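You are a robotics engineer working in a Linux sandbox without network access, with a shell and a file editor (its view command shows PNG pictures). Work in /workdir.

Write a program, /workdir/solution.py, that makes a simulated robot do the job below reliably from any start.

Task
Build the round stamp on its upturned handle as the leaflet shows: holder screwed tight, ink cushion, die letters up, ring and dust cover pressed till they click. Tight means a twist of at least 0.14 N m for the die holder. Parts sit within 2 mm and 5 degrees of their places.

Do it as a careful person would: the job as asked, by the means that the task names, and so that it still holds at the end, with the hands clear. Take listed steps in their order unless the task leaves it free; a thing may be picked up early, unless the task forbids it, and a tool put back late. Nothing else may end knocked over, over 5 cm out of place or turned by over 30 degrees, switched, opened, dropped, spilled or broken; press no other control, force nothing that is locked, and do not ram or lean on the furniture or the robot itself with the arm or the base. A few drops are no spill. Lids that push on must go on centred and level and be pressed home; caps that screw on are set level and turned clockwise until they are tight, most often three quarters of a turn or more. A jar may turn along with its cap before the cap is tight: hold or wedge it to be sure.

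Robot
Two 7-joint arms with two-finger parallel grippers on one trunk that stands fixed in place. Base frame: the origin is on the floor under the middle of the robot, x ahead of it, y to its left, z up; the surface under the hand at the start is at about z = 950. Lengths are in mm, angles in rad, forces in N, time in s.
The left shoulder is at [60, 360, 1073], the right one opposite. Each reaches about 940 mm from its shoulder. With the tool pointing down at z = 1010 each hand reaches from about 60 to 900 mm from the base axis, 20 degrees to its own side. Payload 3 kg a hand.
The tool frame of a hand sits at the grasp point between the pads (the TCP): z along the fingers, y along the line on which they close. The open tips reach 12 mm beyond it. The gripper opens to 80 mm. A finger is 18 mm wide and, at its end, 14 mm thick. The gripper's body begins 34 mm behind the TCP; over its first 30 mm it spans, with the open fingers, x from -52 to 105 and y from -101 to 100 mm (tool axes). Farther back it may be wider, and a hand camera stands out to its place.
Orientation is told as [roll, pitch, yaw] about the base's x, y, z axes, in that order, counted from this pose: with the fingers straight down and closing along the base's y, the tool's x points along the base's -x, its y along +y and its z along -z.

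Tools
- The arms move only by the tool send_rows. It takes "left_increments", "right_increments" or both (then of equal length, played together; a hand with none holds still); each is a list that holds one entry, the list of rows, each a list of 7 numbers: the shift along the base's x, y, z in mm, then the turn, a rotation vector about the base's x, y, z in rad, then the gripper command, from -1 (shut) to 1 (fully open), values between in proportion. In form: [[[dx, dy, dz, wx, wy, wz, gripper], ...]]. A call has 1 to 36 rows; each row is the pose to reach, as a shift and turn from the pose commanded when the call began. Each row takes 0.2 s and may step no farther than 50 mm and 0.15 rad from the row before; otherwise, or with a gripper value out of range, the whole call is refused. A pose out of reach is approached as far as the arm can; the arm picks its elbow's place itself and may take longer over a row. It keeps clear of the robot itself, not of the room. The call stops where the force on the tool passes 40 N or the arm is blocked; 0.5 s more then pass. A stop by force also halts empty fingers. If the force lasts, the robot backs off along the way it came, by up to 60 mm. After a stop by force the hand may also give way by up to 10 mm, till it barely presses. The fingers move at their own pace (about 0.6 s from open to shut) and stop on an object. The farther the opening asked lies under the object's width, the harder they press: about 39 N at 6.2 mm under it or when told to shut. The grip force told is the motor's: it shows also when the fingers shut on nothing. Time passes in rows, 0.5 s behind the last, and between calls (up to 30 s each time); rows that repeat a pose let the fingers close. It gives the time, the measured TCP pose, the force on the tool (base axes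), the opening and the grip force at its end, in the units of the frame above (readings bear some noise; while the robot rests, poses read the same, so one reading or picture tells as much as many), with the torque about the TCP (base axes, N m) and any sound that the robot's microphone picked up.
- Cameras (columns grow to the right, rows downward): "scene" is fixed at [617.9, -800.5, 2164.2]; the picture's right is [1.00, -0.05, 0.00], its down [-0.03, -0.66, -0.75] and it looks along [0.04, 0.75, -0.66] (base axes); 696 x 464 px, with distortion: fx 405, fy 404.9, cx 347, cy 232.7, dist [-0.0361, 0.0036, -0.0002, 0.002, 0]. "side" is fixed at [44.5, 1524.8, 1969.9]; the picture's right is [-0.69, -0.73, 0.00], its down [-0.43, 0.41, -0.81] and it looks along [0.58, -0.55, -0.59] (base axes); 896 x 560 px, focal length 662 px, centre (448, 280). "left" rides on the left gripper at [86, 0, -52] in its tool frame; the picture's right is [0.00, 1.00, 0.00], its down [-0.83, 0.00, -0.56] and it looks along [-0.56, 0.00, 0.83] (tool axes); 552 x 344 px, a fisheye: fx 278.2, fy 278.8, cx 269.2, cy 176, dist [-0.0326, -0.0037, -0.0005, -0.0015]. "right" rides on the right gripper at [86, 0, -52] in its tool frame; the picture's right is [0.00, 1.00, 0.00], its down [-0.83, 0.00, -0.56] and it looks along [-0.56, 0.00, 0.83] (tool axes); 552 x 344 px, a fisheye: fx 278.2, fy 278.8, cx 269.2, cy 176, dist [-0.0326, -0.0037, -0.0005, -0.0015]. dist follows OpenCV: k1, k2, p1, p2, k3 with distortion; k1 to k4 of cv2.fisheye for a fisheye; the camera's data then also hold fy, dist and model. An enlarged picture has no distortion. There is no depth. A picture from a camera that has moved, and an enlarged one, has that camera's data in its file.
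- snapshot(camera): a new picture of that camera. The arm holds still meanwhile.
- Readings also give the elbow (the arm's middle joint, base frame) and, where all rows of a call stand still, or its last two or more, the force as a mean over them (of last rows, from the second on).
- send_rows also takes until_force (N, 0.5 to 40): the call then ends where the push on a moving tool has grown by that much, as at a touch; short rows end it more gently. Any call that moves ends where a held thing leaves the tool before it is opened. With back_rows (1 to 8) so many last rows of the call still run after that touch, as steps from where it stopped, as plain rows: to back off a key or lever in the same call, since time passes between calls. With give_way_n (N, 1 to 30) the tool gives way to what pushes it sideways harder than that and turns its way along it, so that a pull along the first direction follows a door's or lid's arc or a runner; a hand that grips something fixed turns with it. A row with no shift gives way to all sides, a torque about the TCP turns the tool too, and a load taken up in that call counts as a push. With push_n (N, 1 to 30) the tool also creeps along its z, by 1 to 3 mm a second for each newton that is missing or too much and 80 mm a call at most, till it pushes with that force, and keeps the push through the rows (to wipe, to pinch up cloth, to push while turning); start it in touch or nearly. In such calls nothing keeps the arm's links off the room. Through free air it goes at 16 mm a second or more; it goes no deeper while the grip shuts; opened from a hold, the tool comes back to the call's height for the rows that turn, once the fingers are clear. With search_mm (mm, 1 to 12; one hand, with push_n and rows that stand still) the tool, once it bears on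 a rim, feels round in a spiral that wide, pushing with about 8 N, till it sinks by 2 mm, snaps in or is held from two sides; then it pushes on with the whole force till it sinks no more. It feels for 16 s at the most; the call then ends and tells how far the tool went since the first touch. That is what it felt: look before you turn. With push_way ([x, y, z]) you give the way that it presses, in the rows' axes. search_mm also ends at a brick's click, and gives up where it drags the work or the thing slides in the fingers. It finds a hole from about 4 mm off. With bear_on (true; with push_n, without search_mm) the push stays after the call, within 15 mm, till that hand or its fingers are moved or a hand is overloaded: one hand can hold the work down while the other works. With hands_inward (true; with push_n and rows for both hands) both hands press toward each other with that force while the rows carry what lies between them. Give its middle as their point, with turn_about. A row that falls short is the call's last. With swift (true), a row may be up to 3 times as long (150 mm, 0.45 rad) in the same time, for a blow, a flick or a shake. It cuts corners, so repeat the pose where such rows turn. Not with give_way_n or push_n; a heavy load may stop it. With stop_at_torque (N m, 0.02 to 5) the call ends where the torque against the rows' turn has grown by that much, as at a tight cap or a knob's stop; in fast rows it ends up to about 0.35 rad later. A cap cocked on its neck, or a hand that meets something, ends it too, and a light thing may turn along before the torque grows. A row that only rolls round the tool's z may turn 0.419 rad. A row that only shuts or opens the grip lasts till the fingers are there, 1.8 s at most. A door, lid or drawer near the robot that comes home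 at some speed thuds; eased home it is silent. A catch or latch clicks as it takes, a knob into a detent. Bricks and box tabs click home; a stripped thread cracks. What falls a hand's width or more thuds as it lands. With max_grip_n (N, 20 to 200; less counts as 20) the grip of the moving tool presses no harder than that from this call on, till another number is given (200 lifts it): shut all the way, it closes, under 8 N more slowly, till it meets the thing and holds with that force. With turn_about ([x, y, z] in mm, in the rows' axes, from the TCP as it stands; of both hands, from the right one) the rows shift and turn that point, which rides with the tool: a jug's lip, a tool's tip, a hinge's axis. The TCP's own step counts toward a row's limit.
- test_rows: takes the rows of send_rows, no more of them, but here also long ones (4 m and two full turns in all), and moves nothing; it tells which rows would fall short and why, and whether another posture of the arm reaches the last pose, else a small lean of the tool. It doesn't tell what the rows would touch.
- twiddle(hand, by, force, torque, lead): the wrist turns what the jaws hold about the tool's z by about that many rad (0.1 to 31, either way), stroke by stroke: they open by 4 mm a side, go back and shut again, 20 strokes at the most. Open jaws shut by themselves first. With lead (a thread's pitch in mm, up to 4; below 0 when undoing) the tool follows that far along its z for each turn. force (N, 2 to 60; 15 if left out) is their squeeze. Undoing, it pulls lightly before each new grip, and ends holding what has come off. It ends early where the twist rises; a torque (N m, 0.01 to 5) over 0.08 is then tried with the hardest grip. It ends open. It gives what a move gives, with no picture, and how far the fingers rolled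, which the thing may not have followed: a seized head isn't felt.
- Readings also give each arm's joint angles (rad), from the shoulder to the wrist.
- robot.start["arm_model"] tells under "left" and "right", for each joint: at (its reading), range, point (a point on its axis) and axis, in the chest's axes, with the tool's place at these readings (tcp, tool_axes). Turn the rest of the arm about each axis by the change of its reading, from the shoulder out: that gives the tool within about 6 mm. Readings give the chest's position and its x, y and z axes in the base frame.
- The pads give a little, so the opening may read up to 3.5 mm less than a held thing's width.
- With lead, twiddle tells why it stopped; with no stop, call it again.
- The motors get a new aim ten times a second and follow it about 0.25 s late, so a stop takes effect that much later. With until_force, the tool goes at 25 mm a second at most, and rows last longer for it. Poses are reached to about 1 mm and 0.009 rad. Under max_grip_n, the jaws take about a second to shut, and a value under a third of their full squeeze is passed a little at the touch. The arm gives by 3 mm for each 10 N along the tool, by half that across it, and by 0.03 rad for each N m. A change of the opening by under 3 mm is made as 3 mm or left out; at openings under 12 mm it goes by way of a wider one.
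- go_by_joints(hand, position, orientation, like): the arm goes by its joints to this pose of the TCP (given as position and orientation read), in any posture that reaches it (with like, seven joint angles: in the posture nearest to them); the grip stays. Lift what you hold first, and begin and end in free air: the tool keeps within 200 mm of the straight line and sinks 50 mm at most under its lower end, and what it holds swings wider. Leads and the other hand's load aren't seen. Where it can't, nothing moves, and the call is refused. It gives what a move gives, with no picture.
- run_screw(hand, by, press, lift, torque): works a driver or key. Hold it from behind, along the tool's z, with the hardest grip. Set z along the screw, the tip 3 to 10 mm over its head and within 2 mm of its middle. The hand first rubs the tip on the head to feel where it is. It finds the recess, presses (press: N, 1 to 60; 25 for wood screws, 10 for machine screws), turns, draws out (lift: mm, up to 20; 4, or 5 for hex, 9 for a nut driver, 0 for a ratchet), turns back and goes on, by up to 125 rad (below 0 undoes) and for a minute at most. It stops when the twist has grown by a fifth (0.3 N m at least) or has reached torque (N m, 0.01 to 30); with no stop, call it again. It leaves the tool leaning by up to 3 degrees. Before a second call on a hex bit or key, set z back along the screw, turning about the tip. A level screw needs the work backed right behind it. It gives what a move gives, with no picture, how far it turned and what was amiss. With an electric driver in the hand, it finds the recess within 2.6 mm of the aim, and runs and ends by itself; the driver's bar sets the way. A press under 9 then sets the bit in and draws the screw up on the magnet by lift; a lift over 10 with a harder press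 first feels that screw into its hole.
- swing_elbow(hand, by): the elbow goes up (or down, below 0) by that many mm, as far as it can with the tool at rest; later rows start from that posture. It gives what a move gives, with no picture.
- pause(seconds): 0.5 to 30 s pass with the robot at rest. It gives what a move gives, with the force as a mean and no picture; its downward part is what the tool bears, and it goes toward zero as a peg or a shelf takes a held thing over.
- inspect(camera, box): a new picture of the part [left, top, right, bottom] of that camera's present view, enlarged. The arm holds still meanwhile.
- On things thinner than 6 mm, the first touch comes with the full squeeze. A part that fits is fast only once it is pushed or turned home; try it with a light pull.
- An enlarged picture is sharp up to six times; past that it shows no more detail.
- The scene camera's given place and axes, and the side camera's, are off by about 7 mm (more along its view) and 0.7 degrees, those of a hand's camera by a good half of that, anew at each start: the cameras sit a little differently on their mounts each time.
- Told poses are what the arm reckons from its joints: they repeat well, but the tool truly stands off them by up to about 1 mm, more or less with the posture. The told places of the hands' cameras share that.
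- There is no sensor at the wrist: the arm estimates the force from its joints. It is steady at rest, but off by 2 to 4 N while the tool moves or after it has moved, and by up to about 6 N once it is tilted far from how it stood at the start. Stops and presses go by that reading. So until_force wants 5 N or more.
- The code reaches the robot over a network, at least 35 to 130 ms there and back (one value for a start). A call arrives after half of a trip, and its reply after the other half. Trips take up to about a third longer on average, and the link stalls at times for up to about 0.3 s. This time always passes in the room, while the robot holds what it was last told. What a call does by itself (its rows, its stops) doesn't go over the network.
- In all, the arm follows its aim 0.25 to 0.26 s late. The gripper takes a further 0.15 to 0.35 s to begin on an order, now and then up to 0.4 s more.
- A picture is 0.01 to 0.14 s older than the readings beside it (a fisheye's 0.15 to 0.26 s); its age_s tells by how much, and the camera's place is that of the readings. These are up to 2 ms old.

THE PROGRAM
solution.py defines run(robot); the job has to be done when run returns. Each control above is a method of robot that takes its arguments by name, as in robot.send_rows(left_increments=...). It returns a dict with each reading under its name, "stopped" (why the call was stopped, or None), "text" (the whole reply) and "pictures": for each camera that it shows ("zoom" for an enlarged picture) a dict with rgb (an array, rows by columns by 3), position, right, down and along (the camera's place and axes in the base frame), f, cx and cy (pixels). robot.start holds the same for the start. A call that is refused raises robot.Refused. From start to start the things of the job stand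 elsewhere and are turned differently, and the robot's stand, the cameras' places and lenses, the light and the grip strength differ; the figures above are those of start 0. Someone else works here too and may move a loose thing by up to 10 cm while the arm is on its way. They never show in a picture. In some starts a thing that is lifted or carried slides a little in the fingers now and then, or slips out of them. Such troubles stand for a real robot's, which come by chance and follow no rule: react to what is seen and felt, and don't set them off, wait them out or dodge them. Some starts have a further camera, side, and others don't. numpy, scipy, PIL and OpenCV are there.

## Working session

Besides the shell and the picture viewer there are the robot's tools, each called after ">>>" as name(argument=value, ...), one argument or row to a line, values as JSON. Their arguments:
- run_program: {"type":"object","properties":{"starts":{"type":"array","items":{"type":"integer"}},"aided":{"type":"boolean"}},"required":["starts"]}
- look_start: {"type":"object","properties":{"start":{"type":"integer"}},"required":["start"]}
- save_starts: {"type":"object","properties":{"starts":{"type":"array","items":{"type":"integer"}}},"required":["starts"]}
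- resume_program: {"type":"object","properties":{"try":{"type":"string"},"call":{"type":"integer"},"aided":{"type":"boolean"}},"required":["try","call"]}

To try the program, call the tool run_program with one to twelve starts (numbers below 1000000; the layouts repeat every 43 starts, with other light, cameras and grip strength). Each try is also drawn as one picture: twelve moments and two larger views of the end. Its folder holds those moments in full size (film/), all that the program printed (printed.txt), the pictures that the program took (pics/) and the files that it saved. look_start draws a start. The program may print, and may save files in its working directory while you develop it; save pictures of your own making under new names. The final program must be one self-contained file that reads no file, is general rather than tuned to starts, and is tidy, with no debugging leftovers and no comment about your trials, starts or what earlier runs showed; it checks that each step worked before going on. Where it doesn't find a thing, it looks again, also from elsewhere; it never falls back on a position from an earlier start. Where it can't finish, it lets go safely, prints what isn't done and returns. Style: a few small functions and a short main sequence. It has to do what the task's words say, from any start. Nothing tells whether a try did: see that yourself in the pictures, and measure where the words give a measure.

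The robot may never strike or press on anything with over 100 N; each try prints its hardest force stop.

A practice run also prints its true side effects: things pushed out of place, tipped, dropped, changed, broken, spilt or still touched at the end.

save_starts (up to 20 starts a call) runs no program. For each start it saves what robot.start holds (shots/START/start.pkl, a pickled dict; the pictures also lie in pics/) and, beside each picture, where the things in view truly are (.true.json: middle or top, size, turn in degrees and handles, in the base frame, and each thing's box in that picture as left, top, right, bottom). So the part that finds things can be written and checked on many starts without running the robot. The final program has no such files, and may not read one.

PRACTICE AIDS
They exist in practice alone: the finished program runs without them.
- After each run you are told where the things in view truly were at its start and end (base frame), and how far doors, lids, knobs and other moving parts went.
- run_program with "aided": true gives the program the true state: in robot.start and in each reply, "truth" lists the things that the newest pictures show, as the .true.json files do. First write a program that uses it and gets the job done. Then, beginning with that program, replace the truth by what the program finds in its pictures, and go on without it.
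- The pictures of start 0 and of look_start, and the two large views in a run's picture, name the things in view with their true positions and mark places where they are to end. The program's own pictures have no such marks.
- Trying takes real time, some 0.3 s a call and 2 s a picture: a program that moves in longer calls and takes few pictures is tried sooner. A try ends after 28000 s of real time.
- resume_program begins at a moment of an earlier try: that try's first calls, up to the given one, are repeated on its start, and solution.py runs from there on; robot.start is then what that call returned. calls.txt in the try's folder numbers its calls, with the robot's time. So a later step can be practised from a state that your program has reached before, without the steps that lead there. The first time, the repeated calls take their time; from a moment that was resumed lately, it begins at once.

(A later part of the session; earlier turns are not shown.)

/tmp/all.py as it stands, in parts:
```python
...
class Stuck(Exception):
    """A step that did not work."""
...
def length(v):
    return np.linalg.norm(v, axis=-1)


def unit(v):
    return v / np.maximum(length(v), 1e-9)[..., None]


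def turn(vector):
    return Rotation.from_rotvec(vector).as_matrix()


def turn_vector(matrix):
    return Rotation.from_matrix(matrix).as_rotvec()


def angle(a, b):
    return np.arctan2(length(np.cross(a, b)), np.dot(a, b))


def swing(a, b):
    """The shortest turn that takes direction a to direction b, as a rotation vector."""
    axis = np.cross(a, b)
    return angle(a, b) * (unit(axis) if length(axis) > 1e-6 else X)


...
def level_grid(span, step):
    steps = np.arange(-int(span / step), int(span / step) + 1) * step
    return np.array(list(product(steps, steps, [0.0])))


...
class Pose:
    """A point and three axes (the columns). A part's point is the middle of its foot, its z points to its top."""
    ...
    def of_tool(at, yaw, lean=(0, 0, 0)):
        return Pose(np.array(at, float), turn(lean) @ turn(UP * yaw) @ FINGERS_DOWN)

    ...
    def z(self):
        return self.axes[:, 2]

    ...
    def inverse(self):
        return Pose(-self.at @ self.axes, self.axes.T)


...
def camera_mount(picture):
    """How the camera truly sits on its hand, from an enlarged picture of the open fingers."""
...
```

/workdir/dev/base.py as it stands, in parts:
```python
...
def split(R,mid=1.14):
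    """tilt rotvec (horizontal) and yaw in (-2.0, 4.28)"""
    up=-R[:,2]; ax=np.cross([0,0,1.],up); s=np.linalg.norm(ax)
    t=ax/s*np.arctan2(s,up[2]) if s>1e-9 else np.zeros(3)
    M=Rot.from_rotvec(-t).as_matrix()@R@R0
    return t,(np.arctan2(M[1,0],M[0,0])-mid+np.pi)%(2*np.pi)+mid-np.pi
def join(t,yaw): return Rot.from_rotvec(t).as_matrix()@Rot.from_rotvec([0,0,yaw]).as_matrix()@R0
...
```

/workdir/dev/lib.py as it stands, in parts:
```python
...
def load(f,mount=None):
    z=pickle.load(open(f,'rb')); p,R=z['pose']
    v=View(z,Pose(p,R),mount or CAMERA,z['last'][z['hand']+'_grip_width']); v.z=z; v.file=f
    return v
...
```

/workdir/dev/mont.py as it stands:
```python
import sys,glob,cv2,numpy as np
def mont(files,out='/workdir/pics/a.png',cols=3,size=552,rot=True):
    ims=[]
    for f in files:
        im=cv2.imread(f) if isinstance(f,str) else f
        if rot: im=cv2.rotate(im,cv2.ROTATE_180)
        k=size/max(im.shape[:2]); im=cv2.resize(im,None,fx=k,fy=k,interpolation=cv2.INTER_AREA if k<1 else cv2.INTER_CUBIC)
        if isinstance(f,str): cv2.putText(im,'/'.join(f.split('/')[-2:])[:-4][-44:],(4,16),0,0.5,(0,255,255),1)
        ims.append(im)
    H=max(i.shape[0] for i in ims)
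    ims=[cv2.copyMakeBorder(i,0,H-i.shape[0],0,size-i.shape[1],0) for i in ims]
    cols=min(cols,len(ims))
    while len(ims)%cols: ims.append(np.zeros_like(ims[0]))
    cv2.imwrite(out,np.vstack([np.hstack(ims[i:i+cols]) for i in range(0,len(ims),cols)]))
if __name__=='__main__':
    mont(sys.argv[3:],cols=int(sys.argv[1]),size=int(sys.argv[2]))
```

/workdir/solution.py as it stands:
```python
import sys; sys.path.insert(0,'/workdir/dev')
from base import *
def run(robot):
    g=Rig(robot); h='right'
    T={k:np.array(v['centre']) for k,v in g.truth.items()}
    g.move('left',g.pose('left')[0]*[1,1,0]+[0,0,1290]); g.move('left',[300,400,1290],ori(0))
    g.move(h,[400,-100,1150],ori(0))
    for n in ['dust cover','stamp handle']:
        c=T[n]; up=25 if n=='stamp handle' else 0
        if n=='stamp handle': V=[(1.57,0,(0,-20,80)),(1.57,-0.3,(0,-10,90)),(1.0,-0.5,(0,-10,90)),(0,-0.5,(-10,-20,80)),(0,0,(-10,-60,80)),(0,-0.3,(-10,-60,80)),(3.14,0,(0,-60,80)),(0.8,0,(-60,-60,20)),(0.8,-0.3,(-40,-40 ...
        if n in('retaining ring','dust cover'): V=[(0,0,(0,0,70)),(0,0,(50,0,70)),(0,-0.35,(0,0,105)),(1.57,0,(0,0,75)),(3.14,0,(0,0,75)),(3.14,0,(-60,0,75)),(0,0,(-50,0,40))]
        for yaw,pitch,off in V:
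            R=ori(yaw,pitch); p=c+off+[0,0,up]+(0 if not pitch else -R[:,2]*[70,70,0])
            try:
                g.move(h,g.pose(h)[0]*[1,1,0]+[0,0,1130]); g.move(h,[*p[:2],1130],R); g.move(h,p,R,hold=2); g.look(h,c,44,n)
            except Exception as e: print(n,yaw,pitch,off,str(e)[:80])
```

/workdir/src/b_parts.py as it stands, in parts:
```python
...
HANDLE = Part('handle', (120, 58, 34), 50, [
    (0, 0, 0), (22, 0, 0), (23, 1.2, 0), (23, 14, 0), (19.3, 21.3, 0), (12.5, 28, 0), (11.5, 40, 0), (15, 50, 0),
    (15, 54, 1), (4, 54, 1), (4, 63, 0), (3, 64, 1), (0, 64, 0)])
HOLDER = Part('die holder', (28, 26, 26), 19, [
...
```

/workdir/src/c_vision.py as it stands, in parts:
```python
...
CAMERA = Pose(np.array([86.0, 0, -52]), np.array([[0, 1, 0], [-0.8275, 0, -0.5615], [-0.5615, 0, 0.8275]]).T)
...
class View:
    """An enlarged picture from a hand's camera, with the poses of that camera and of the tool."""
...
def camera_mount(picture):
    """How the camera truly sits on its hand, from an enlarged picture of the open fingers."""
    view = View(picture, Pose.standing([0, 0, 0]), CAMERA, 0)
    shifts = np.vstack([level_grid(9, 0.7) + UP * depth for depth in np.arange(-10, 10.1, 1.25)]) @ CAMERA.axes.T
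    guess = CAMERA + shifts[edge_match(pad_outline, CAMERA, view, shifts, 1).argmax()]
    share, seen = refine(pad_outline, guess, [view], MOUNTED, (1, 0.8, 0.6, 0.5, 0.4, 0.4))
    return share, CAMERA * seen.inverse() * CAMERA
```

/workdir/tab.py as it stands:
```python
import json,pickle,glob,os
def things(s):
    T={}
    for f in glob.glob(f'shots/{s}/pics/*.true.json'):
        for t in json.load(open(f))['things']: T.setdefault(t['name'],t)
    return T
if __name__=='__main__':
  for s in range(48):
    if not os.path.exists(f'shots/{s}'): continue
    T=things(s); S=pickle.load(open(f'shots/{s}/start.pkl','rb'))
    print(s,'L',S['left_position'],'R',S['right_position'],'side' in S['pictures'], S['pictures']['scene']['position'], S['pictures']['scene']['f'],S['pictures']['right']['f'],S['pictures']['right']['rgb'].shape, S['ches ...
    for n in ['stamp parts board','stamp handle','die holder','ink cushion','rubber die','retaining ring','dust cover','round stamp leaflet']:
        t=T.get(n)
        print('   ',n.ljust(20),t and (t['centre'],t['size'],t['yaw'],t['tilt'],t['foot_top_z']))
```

View /workdir/pics/a.png

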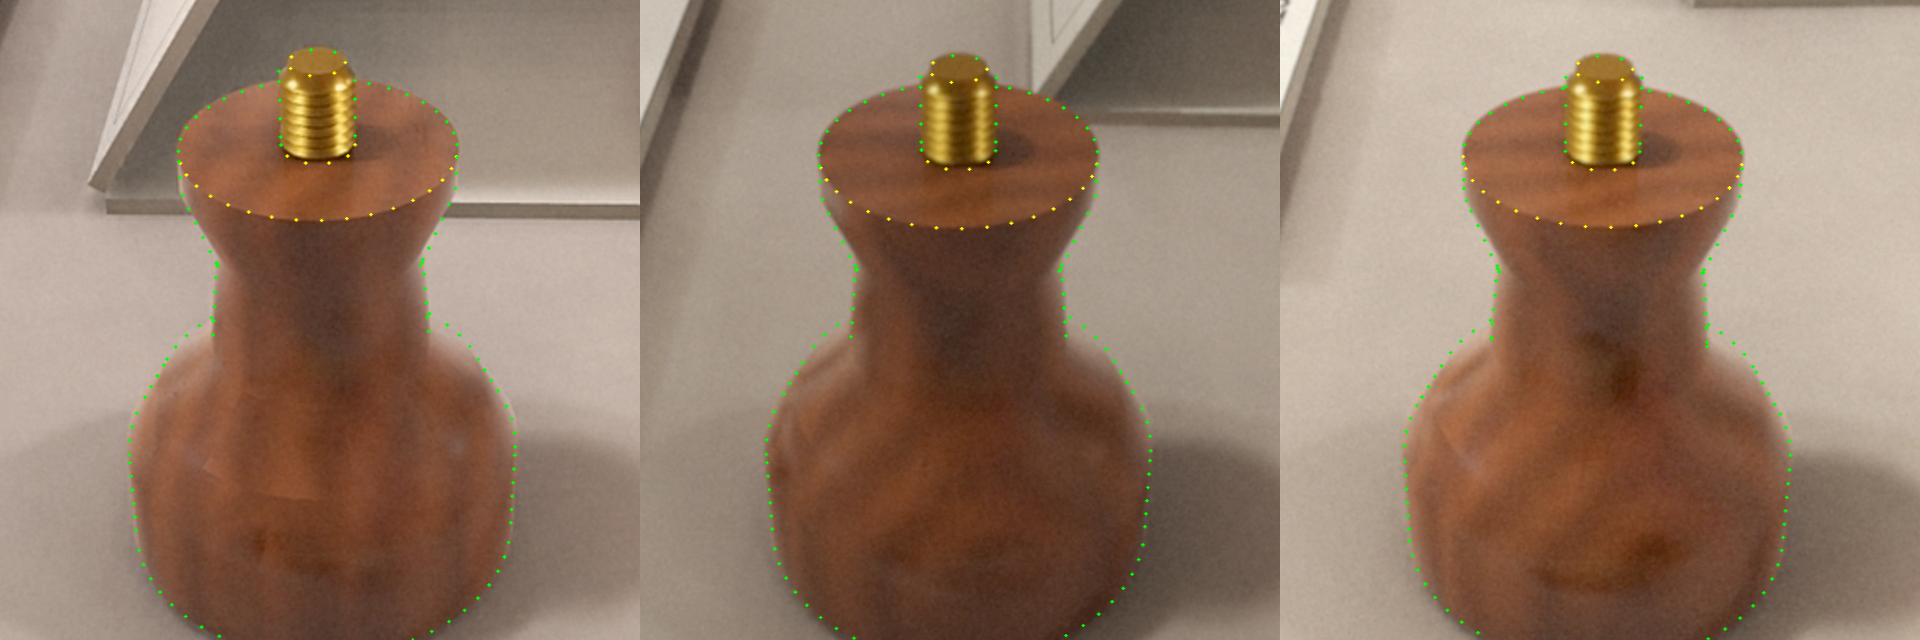

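```bash
cd /workdir; python3 - <<'E'
s=open('src/b_parts.py').read()
s=s.replace("""    (0, 0, 0), (22, 0, 0), (23, 1.2, 0), (23, 14, 0), (19.3, 21.3, 0), (12.5, 28, 0), (11.5, 40, 0), (15, 50, 0),
    (15, 54, 1),""","""    (0, 0, 0), (22, 0, 0), (22.7, 1, 0), (22.7, 14, 0), (18.9, 21, 0), (12.3, 28, 0), (11.1, 40, 0), (14.7, 50, 0),
    (15, 54, 1),""")
open('src/b_parts.py','w').write(s)
s=open('src/c_vision.py').read()
s=s.replace("level_grid(9, 0.7) + UP * depth for depth in np.arange(-10, 10.1, 1.25)","level_grid(13, 0.7) + UP * depth for depth in np.arange(-20, 20.1, 1.25)")
open('src/c_vision.py','w').write(s)
E
cat > src/d_hand.py <<'E'
# ---------------------------------------------------------------- the hands

class Hand:
    """One arm with its gripper and its camera."""

    def __init__(self, robot, side):
        self.robot, self.side, self.reading = robot, side, robot.start
        self.outward = Y if side == 'left' else -Y
        self.shoulder = np.add(robot.start['chest position'], robot.start['arm_model'][side]['point'][1])
        self.opening, self.mount = 80, CAMERA

    def read(self, name):
        return np.array(self.reading[f'{self.side}_{name}'], float)

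    @property
    def pose(self):
        return Pose(self.read('position'), Rotation.from_euler('xyz', self.read('orientation')).as_matrix() @ FINGERS_DOWN)

    def middle_yaw(self, at):
        """The yaw at which the wrist stands in the middle of its range when the tool is at this place."""
        away = at - self.shoulder
        return np.arctan2(away[1], away[0]) - 0.82 * self.outward[1]

    def attitude(self, pose):
        """A tool pose's lean (a level rotation vector) and its yaw within the wrist's range."""
        lean = swing(-UP, pose.z)
        ahead = -turn(-lean) @ pose.axes[:, 0]
        middle = self.middle_yaw(pose.at)
        return lean, middle + (np.arctan2(ahead[1], ahead[0]) - middle + np.pi) % (2 * np.pi) - np.pi

    def between(self, start, goal, step=40):
        """Poses along a straight move, with the wrist turning the way that it can."""
        a, b = (np.r_[pose.at, *self.attitude(pose)] for pose in (start, goal))
        count = int(max(length((b - a)[:3]) / step, length((b - a)[3:]) / 0.13)) + 1
        return [Pose.of_tool(c[:3], c[6], c[3:6]) for c in np.linspace(a, b, count + 1)[1:]]

    def send(self, poses, **options):
        """Plays the poses as rows. Tells why the call was stopped, if it was."""
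        here = self.pose
        rows = [np.r_[pose.at - here.at, turn_vector(pose.axes @ here.axes.T), self.opening / 40 - 1].tolist()
                for pose in poses]
        self.reading = self.robot.send_rows(**{f'{self.side}_increments': [rows]}, **options)
        return self.reading['stopped']

    def move(self, goal, step=40):
        poses = self.between(self.pose, goal, step)
        for i in range(0, len(poses), 20):
            if self.send(poses[i:i + 20] + [goal] * 2 * (i + 20 >= len(poses))):
                raise Stuck(f'the {self.side} hand stopped: {self.reading["stopped"]}')
        if length(self.pose.at - goal.at) > 12:
            raise Stuck(f'the {self.side} hand did not get there')

    def set_opening(self, opening):
        self.opening = opening
        self.send([self.pose] * 5)

    def picture(self, point, radius):
        """An enlarged picture of what lies within the radius of a point."""
        lens = self.robot.start['pictures'][self.side]
        seen = (self.pose * self.mount).inverse()(point)
        middle = [lens['cx'], lens['cy']] + lens['f'] * angle(seen, UP) * unit(seen[:2])
        half, size = max(lens['f'] * np.arctan(radius / length(seen)), 46), np.array(lens['rgb'].shape[1::-1])
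        middle = np.clip(middle, 0, size)
        return self.enlarge(np.r_[np.maximum(middle - half, 0), np.minimum(middle + half, size)])

    def enlarge(self, box):
        return self.robot.inspect(camera=self.side, box=[int(edge) for edge in box])['pictures']['zoom']

    def view(self, picture):
        return View(picture, self.pose, self.mount, self.read('grip_width'))

    def look(self, point, radius):
        return self.view(self.picture(point, radius))


E
cat > dev/build.py <<'E'
import sys,glob
s=''.join(open(f).read() for f in sorted(glob.glob('/workdir/src/*.py'))).rstrip('\n')+'\n'
for f in sys.argv[1:]: s+='\n\n'+open(f).read()
open('/workdir/solution.py','w').write(s); compile(s,'solution.py','exec'); print(len(s.split('\n')),'lines')
E
cat > dev/x_survey.py <<'E'
import pickle
def run(robot):
    hands=[Hand(robot,s) for s in('right','left')]; out=[]
    def keep(h,kind,pic): out.append(dict(kind=kind,side=h.side,pic={k:pic[k] for k in('rgb','f','cx','cy')},at=h.pose.at,axes=h.pose.axes,opening=float(h.read('grip_width'))))
    for h in hands: h.move(h.pose+UP*(1285-h.pose.at[2]))
    for h in hands: h.move(Pose.of_tool(X*300+h.outward*400+UP*1285,-h.outward[1]*np.pi/2))
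    for h in hands:
        home=h.pose
        for x,y in ((380,100),(600,120)) if h.side=='right' else ((400,170),(600,210)):
            for k,(dx,dy) in enumerate([(0,0),(0,60),(60,60),(60,0)]):
                h.move(Pose.of_tool(X*(x+dx)+h.outward*(y+dy)+UP*1270,np.pi,-0.55*Y))
                keep(h,'wide',h.enlarge([40,0,500,344]))
                if k==0: keep(h,'mid',h.enlarge([109,0,429,320]))
                if k==0 and x<500: keep(h,'pads',h.picture(h.pose([0,0,3]),72))
        h.move(home)
    pickle.dump(out,open('survey.pkl','wb'))
E
python3 dev/build.py dev/x_survey.py
```

```text
396 lines
```

>>> run_program(
  starts=[27,34,2,9,16,21,30,40],
)

```text
start 27: the program ran to its end; ended at 49 s after 44 calls; force stops 0; side effects: none; picture: runs/024_start27/film.png
truly, at the start (base frame, mm): stamp handle middle [739.0, 212.0, 982.0], turned -86.0 degrees; ink cushion middle [725.0, 0.0, 973.0], turned -90.0 degrees; rubber die middle [725.0, -80.0, 974.0], turned -90.0 degrees; die holder middle [723.0, 130.0, 969.0], turned 166.0 degrees; retaining ring middle [862.0, 98.0, 964.0], turned -13.0 degrees; dust cover middle [795.0, -100.0, 968.0], turned 82.0 degrees; invoice book middle [628.0, 300.0, 954.0], turned -90.0 degrees; ink pad middle [620.0, -130.0, 957.0], turned -90.0 degrees; order book middle [628.0, 500.0, 954.0], turned -90.0 degrees; copia fiel stamp middle [608.0, 0.0, 980.0], turned -90.0 degrees; tape dispenser middle [896.0, -220.0, 989.0], turned -94.0 degrees; tape dispenser roll middle [940.0, -224.0, 1022.0], turned to 0.0 degrees (shut 0.0, open 360.0); pagado stamp middle [608.0, 100.0, 980.0], turned -90.0 degrees; stamp parts board middle [765.0, 0.0, 960.0], turned -90.0 degrees; round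 stamp leaflet middle [868.0, 474.0, 1083.0], turned -89.0 degrees; pink counter display middle [1054.0, -211.0, 1092.0], turned -90.0 degrees
truly, at the end (base frame, mm): stamp handle middle [739.0, 212.0, 982.0], turned -86.0 degrees; ink cushion middle [725.0, 0.0, 973.0], turned -90.0 degrees; rubber die middle [725.0, -80.0, 974.0], turned -90.0 degrees; die holder middle [723.0, 130.0, 969.0], turned 166.0 degrees; retaining ring middle [862.0, 98.0, 964.0], turned -13.0 degrees; dust cover middle [795.0, -100.0, 968.0], turned 82.0 degrees
truly, parts that move: tape dispenser roll turns from 0 (shut) to 360 (open) degrees: 0 at the start, 0 to 0 on the way, 0 at the end

start 34: the program ran to its end; ended at 46 s after 44 calls; force stops 0; side effects: none; picture: runs/024_start34/film.png
truly, at the start (base frame, mm): stamp handle middle [687.0, 253.0, 982.0], turned -79.0 degrees; ink cushion middle [676.0, 66.0, 973.0], turned -85.0 degrees; rubber die middle [683.0, -14.0, 974.0], turned -85.0 degrees; die holder middle [640.0, 133.0, 971.0], turned 112.0 degrees; retaining ring middle [786.0, 161.0, 966.0], turned 86.0 degrees; dust cover middle [812.0, 34.0, 966.0], turned -107.0 degrees; ink pad middle [570.0, -80.0, 957.0], turned -90.0 degrees; copia fiel stamp middle [558.0, 50.0, 980.0], turned -90.0 degrees; invoice book middle [578.0, 350.0, 954.0], turned -90.0 degrees; pagado stamp middle [558.0, 150.0, 980.0], turned -90.0 degrees; stamp parts board middle [716.0, 69.0, 960.0], turned -85.0 degrees; order book middle [578.0, 550.0, 954.0], turned -90.0 degrees; round stamp leaflet middle [766.0, 551.0, 1083.0], turned -98.0 degrees; tape dispenser middle [846.0, -171.0, 989.0], turned -94.0 degrees; tape dispenser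 roll middle [890.0, -174.0, 1022.0], turned to 0.0 degrees (shut 0.0, open 360.0)
truly, at the end (base frame, mm): stamp handle middle [687.0, 253.0, 982.0], turned -79.0 degrees; ink cushion middle [676.0, 66.0, 973.0], turned -85.0 degrees; rubber die middle [683.0, -14.0, 974.0], turned -85.0 degrees; die holder middle [640.0, 133.0, 971.0], turned 112.0 degrees; retaining ring middle [786.0, 161.0, 966.0], turned 86.0 degrees; dust cover middle [812.0, 34.0, 966.0], turned -107.0 degrees; invoice book middle [578.0, 350.0, 954.0], turned -90.0 degrees
truly, parts that move: tape dispenser roll turns from 0 (shut) to 360 (open) degrees: 0 at the start, 0 to 0 on the way, 0 at the end

start 2: the program ran to its end; ended at 46 s after 44 calls; force stops 0; side effects: none; picture: runs/024_start2/film.png
truly, at the start (base frame, mm): stamp handle middle [582.0, 164.0, 982.0], turned -113.0 degrees; ink cushion middle [581.0, -91.0, 973.0], turned -90.0 degrees; rubber die middle [581.0, -171.0, 974.0], turned -90.0 degrees; die holder middle [616.0, 19.0, 971.0], turned 124.0 degrees; retaining ring middle [708.0, -3.0, 966.0], turned 18.0 degrees; dust cover middle [687.0, -130.0, 968.0], turned 142.0 degrees; round stamp leaflet middle [693.0, 520.0, 1083.0], turned -92.0 degrees; invoice book middle [478.0, 250.0, 954.0], turned -90.0 degrees; order book middle [478.0, 450.0, 954.0], turned -90.0 degrees; ink pad middle [470.0, -180.0, 957.0], turned -90.0 degrees; copia fiel stamp middle [458.0, -50.0, 980.0], turned -90.0 degrees; stamp parts board middle [621.0, -91.0, 960.0], turned -90.0 degrees; red jar lid middle [916.0, 234.0, 1124.0], turned -90.0 degrees; highlighter middle [887.0, 224.0, 1051.0], turned 19.0 degrees; highlighter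 middle [895.0, 256.0, 1038.0], turned -48.0 degrees; highlighter middle [886.0, 235.0, 1012.0], turned 178.0 degrees
truly, at the end (base frame, mm): stamp handle middle [582.0, 164.0, 982.0], turned -113.0 degrees; ink cushion middle [581.0, -91.0, 973.0], turned -90.0 degrees; rubber die middle [581.0, -171.0, 974.0], turned -90.0 degrees; die holder middle [616.0, 19.0, 971.0], turned 124.0 degrees; retaining ring middle [708.0, -3.0, 966.0], turned 18.0 degrees; dust cover middle [687.0, -130.0, 968.0], turned 142.0 degrees; order book middle [478.0, 450.0, 954.0], turned -90.0 degrees; invoice book middle [478.0, 250.0, 954.0], turned -90.0 degrees; ink pad middle [470.0, -180.0, 957.0], turned -90.0 degrees
truly, parts that move: tape dispenser roll turns from 0 (shut) to 360 (open) degrees: 0 at the start, 0 to 0 on the way, 0 at the end

start 9: the program ran to its end; ended at 45 s after 44 calls; force stops 0; side effects: none; picture: runs/024_start9/film.png
truly, at the start (base frame, mm): stamp handle middle [718.0, 211.0, 982.0], turned -81.0 degrees; ink cushion middle [675.0, 0.0, 973.0], turned -90.0 degrees; rubber die middle [675.0, -80.0, 974.0], turned -90.0 degrees; die holder middle [753.0, -9.0, 971.0], turned -36.0 degrees; retaining ring middle [803.0, 99.0, 965.0], turned 55.0 degrees; dust cover middle [742.0, -112.0, 968.0], turned 108.0 degrees; ink pad middle [570.0, -130.0, 957.0], turned -90.0 degrees; copia fiel stamp middle [558.0, 0.0, 980.0], turned -90.0 degrees; invoice book middle [578.0, 300.0, 954.0], turned -90.0 degrees; pagado stamp middle [558.0, 100.0, 980.0], turned -90.0 degrees; stamp parts board middle [715.0, 0.0, 960.0], turned -90.0 degrees; order book middle [578.0, 500.0, 954.0], turned -90.0 degrees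; round stamp leaflet middle [778.0, 569.0, 1083.0], turned -92.0 degrees; tape dispenser middle [845.0, -221.0, 989.0], turned -94.0 degrees; tape dispenser roll middle [890.0, -224.0, 1022.0], turned to 0.0 degrees (shut 0.0, open 360.0)
truly, at the end (base frame, mm): stamp handle middle [718.0, 211.0, 982.0], turned -81.0 degrees; ink cushion middle [675.0, 0.0, 973.0], turned -90.0 degrees; rubber die middle [675.0, -80.0, 974.0], turned -90.0 degrees; die holder middle [753.0, -9.0, 971.0], turned -36.0 degrees; retaining ring middle [803.0, 99.0, 965.0], turned 55.0 degrees; dust cover middle [742.0, -112.0, 968.0], turned 108.0 degrees; order book middle [578.0, 500.0, 954.0], turned -90.0 degrees; invoice book middle [578.0, 300.0, 954.0], turned -90.0 degrees
truly, parts that move: tape dispenser roll turns from 0 (shut) to 360 (open) degrees: 0 at the start, 0 to 0 on the way, 0 at the end

start 16: the program ran to its end; ended at 47 s after 44 calls; force stops 0; side effects: none; picture: runs/024_start16/film.png
truly, at the start (base frame, mm): stamp handle middle [619.0, 296.0, 982.0], turned -118.0 degrees; ink cushion middle [570.0, 52.0, 973.0], turned -89.0 degrees; rubber die middle [572.0, -28.0, 974.0], turned -89.0 degrees; die holder middle [526.0, 161.0, 971.0], turned 74.0 degrees; retaining ring middle [677.0, 55.0, 966.0], turned 12.0 degrees; dust cover middle [703.0, -32.0, 966.0], turned 147.0 degrees; tape dispenser roll middle [790.0, -174.0, 1022.0], turned to 0.0 degrees (shut 0.0, open 360.0); tape dispenser middle [746.0, -171.0, 989.0], turned -94.0 degrees; ink pad middle [470.0, -80.0, 957.0], turned -90.0 degrees; stamp parts board middle [610.0, 53.0, 960.0], turned -89.0 degrees; invoice book middle [478.0,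 350.0, 954.0], turned -90.0 degrees; pink counter display middle [904.0, -161.0, 1092.0], turned -90.0 degrees; copia fiel stamp middle [458.0, 50.0, 980.0], turned -90.0 degrees; pagado stamp middle [458.0, 150.0, 980.0], turned -90.0 degrees; round stamp leaflet middle [669.0, 570.0, 1083.0], turned -91.0 degrees; ballpoint pen middle [935.0, -35.0, 1048.0], turned -139.0 degrees
truly, at the end (base frame, mm): stamp handle middle [619.0, 296.0, 982.0], turned -118.0 degrees; ink cushion middle [570.0, 52.0, 973.0], turned -89.0 degrees; rubber die middle [572.0, -28.0, 974.0], turned -89.0 degrees; die holder middle [526.0, 161.0, 971.0], turned 74.0 degrees; retaining ring middle [677.0, 55.0, 966.0], turned 12.0 degrees; dust cover middle [703.0, -32.0, 966.0], turned 147.0 degrees; invoice book middle [478.0, 350.0, 954.0], turned -90.0 degrees; order book middle [478.0, 550.0, 954.0], turned -90.0 degrees; pagado stamp middle [458.0, 150.0, 980.0], turned -90.0 degrees
truly, parts that move: tape dispenser roll turns from 0 (shut) to 360 (open) degrees: 0 at the start, 0 to 0 on the way, 0 at the end

start 21: the program ran to its end; ended at 47 s after 44 calls; force stops 0; side effects: none; picture: runs/024_start21/film.png
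truly, at the start (base frame, mm): stamp handle middle [621.0, 43.0, 982.0], turned -82.0 degrees; ink cushion middle [580.0, -154.0, 973.0], turned -87.0 degrees; rubber die middle [584.0, -234.0, 974.0], turned -87.0 degrees; die holder middle [523.0, -24.0, 968.0], turned -49.0 degrees; retaining ring middle [707.0, -39.0, 963.0], turned -28.0 degrees; dust cover middle [664.0, -195.0, 968.0], turned -87.0 degrees; round stamp leaflet middle [696.0, 383.0, 1083.0], turned -90.0 degrees; ink pad middle [470.0, -280.0, 957.0], turned -90.0 degrees; stamp parts board middle [620.0, -152.0, 960.0], turned -87.0 degrees; tape dispenser roll middle [790.0, -374.0, 1022.0], turned to 0.0 degrees (shut 0.0, open 360.0); tape dispenser middle [746.0, -370.0, 989.0], turned -94.0 degrees; copia fiel stamp middle [458.0, -150.0, 980.0], turned -90.0 degrees; order book middle [478.0, 350.0, 954.0], turned -90.0 degrees; invoice book middle [478.0, 150.0, 954.0], turned -90.0 degrees; red jar lid middle [915.0, 134.0, 1124.0], turned -90.0 degrees; highlighter middle [887.0, 124.0, 1051.0], turned 19.0 degrees
truly, at the end (base frame, mm): stamp handle middle [621.0, 43.0, 982.0], turned -82.0 degrees; ink cushion middle [580.0, -154.0, 973.0], turned -87.0 degrees; rubber die middle [584.0, -234.0, 974.0], turned -87.0 degrees; die holder middle [523.0, -24.0, 968.0], turned -49.0 degrees; retaining ring middle [707.0, -39.0, 963.0], turned -28.0 degrees; dust cover middle [664.0, -195.0, 968.0], turned -87.0 degrees; order book middle [478.0, 350.0, 954.0], turned -90.0 degrees; ink pad middle [470.0, -280.0, 957.0], turned -90.0 degrees; bank card middle [475.0, 550.0, 951.0], turned -98.0 degrees; copia fiel stamp middle [458.0, -150.0, 980.0], turned -90.0 degrees
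truly, parts that move: tape dispenser roll turns from 0 (shut) to 360 (open) degrees: 0 at the start, 0 to 0 on the way, 0 at the end

start 30: the program ran to its end; ended at 46 s after 44 calls; force stops 0; side effects: none; picture: runs/024_start30/film.png
truly, at the start (base frame, mm): stamp handle middle [600.0, 164.0, 982.0], turned -97.0 degrees; ink cushion middle [584.0, -20.0, 973.0], turned -96.0 degrees; rubber die middle [575.0, -100.0, 974.0], turned -96.0 degrees; die holder middle [710.0, -156.0, 968.0], turned 79.0 degrees; retaining ring middle [714.0, 72.0, 964.0], turned -170.0 degrees; dust cover middle [691.0, -33.0, 968.0], turned -110.0 degrees; copia fiel stamp middle [458.0, -50.0, 980.0], turned -90.0 degrees; ink pad middle [470.0, -180.0, 957.0], turned -90.0 degrees; invoice book middle [478.0, 250.0, 954.0], turned -90.0 degrees; round stamp leaflet middle [678.0, 434.0, 1083.0], turned -78.0 degrees; pagado stamp middle [458.0, 50.0, 980.0], turned -90.0 degrees; stamp parts board middle [624.0, -24.0, 960.0], turned -96.0 degrees; order book middle [478.0, 450.0, 954.0], turned -90.0 degrees; red jar lid middle [915.0, 234.0, 1124.0], turned -90.0 degrees; highlighter middle [887.0, 224.0, 1051.0], turned 19.0 degrees; highlighter middle [885.0, 235.0, 1012.0], turned 178.0 degrees
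truly, at the end (base frame, mm): stamp handle middle [600.0, 164.0, 982.0], turned -97.0 degrees; ink cushion middle [584.0, -20.0, 973.0], turned -96.0 degrees; rubber die middle [575.0, -100.0, 974.0], turned -96.0 degrees; die holder middle [710.0, -156.0, 968.0], turned 79.0 degrees; retaining ring middle [714.0, 72.0, 964.0], turned -170.0 degrees; dust cover middle [691.0, -33.0, 968.0], turned -110.0 degrees; order book middle [478.0, 450.0, 954.0], turned -90.0 degrees; invoice book middle [478.0, 250.0, 954.0], turned -90.0 degrees; ink pad middle [470.0, -180.0, 957.0], turned -90.0 degrees; round stamp leaflet middle [678.0, 434.0, 1083.0], turned -78.0 degrees
truly, parts that move: tape dispenser roll turns from 0 (shut) to 360 (open) degrees: 0 at the start, 0 to 0 on the way, 0 at the end

start 40: the program ran to its end; ended at 45 s after 44 calls; force stops 0; side effects: none; picture: runs/024_start40/film.png
truly, at the start (base frame, mm): stamp handle middle [682.0, 165.0, 982.0], turned -63.0 degrees; ink cushion middle [627.0, -42.0, 973.0], turned -93.0 degrees; rubber die middle [623.0, -122.0, 974.0], turned -93.0 degrees; die holder middle [747.0, -180.0, 968.0], turned 178.0 degrees; retaining ring middle [703.0, 30.0, 966.0], turned -127.0 degrees; dust cover middle [575.0, 84.0, 963.0], turned 5.0 degrees; invoice book middle [528.0, 250.0, 954.0], turned -90.0 degrees; tape dispenser roll middle [840.0, -274.0, 1022.0], turned to 0.0 degrees (shut 0.0, open 360.0); ink pad middle [520.0, -180.0, 957.0], turned -90.0 degrees; tape dispenser middle [795.0, -271.0, 989.0], turned -94.0 degrees; round stamp leaflet middle [717.0, 440.0, 1083.0], turned -95.0 degrees; pagado stamp middle [508.0, 50.0, 980.0], turned -90.0 degrees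; order book middle [528.0, 450.0, 954.0], turned -90.0 degrees; stamp parts board middle [666.0, -44.0, 960.0], turned -93.0 degrees; copia fiel stamp middle [508.0, -50.0, 980.0], turned -90.0 degrees; pink counter display middle [954.0, -261.0, 1092.0], turned -90.0 degrees
truly, at the end (base frame, mm): stamp handle middle [682.0, 165.0, 982.0], turned -63.0 degrees; ink cushion middle [627.0, -42.0, 973.0], turned -93.0 degrees; rubber die middle [623.0, -122.0, 974.0], turned -93.0 degrees; die holder middle [747.0, -180.0, 968.0], turned 178.0 degrees; retaining ring middle [703.0, 30.0, 966.0], turned -127.0 degrees; dust cover middle [575.0, 84.0, 963.0], turned 5.0 degrees; order book middle [528.0, 450.0, 954.0], turned -90.0 degrees; invoice book middle [528.0, 250.0, 954.0], turned -90.0 degrees
truly, parts that move: tape dispenser roll turns from 0 (shut) to 360 (open) degrees: 0 at the start, 0 to 0 on the way, 0 at the end
```

```bash
cd /workdir; cat >> dev/lib.py <<'E'
def survey(run):
    D=pickle.load(open(run+'/survey.pkl','rb')); M={}
    for d in D:
        if d['kind']=='pads': s,M[d['side']]=camera_mount(d['pic']); assert s>0.75,(run,s)
    out={'wide':[],'mid':[],'pads':[]}
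    for d in D:
        v=View(d['pic'],Pose(d['at'],d['axes']),M[d['side']],d['opening']); v.z=d['pic']; out[d['kind']].append(v)
    return out
E
python3 - <<'E'
import sys; sys.path.insert(0,'dev')
from lib import *
ims=[]
for s in(27,21):
    S=survey(f'runs/024_start{s}')
    ims+=[v.z['rgb'][...,::-1] for v in S['mid']]+[v.z['rgb'][...,::-1] for v in S['wide'][2::4]]
    print([v.f for v in S['mid']+S['wide'][:1]])
mont(ims,cols=4,size=480,rot=False)
E
```

```text
Traceback (most recent call last):
  File "<stdin>", line 5, in <module>
  File "/workdir/dev/lib.py", line 25, in survey
    if d['kind']=='pads': s,M[d['side']]=camera_mount(d['pic']); assert s>0.75,(run,s)
                                         ~~~~~~~~~~~~^^^^^^^^^^
  File "/tmp/all.py", line 300, in camera_mount
    guess = CAMERA + shifts[edge_match(pad_outline, CAMERA, view, shifts, 1).argmax()]
                            ~~~~~~~~~~^^^^^^^^^^^^^^^^^^^^^^^^^^^^^^^^^^^^^^
  File "/tmp/all.py", line 255, in edge_match
    seen = sample(field, view.project(points[some, None] + shifts))
  File "/tmp/all.py", line 183, in sample
    values = cv2.remap(image, flat, None, cv2.INTER_LINEAR, borderMode=cv2.BORDER_REPLICATE)
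cv2.error: OpenCV(4.12.0) /io/opencv/modules/imgproc/src/imgwarp.cpp:1713: error: (-215:Assertion failed) dst.cols < SHRT_MAX && dst.rows < SHRT_MAX && src.cols < SHRT_MAX && src.rows < SHRT_MAX in function 'remap'
```

View /workdir/pics/a.png

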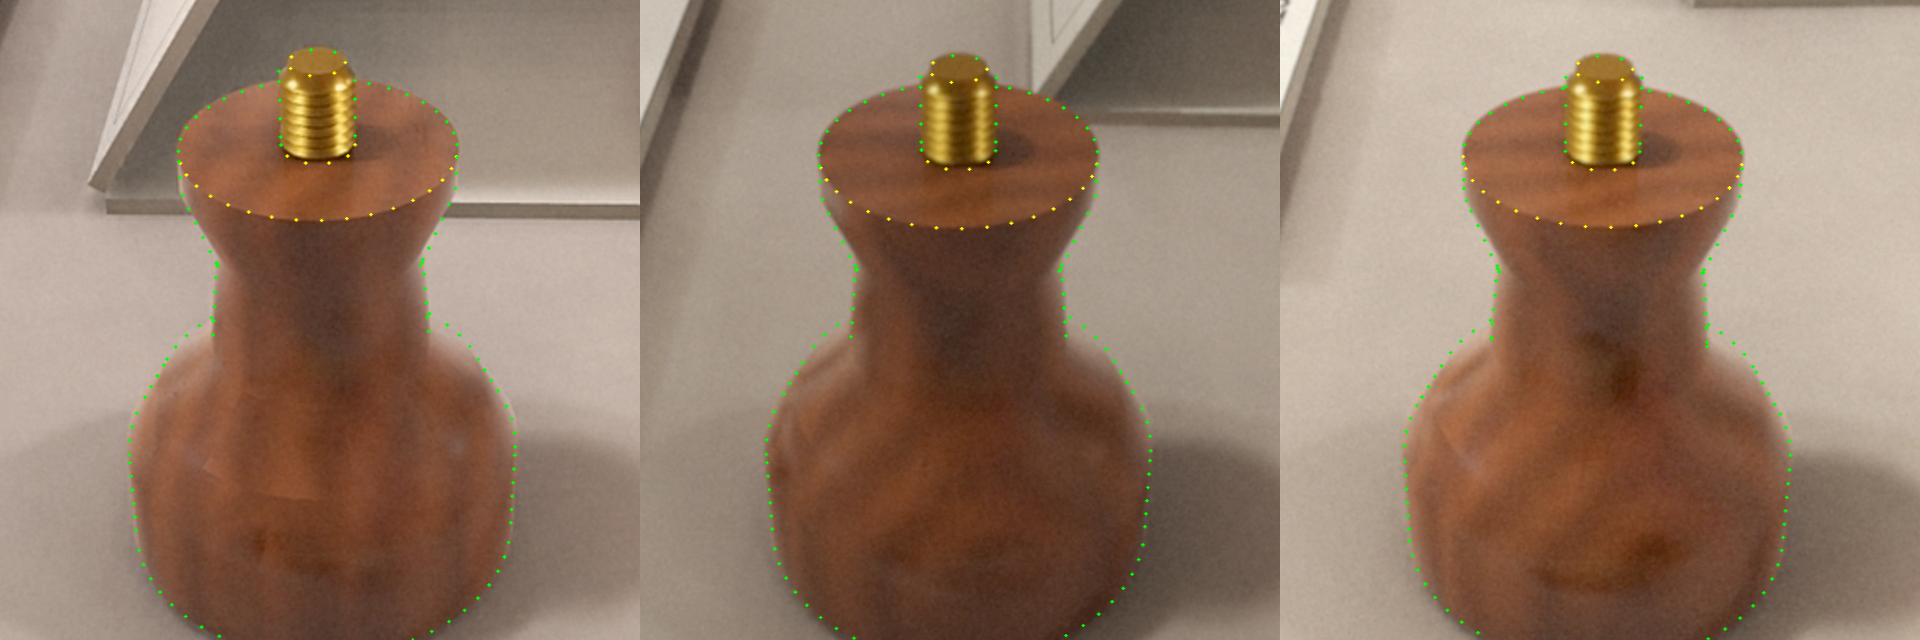

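```bash
cd /workdir; sed -i 's/level_grid(13, 0.7) + UP \* depth/level_grid(12, 0.85) + UP * depth/' src/c_vision.py
python3 - <<'E'
import sys; sys.path.insert(0,'dev')
from lib import *
ims=[]
for s in(27,21):
    S=survey(f'runs/024_start{s}')
    ims+=[v.z['rgb'][...,::-1] for v in S['mid']]+[v.z['rgb'][...,::-1] for v in S['wide'][2::4]]
    print([v.f for v in S['mid']+S['wide'][:1]])
mont(ims,cols=4,size=480,rot=False)
E
```

```text
[339.7, 339.7, 339.7, 339.7, 179.9]
[339.7, 339.7, 339.7, 339.7, 179.9]
```

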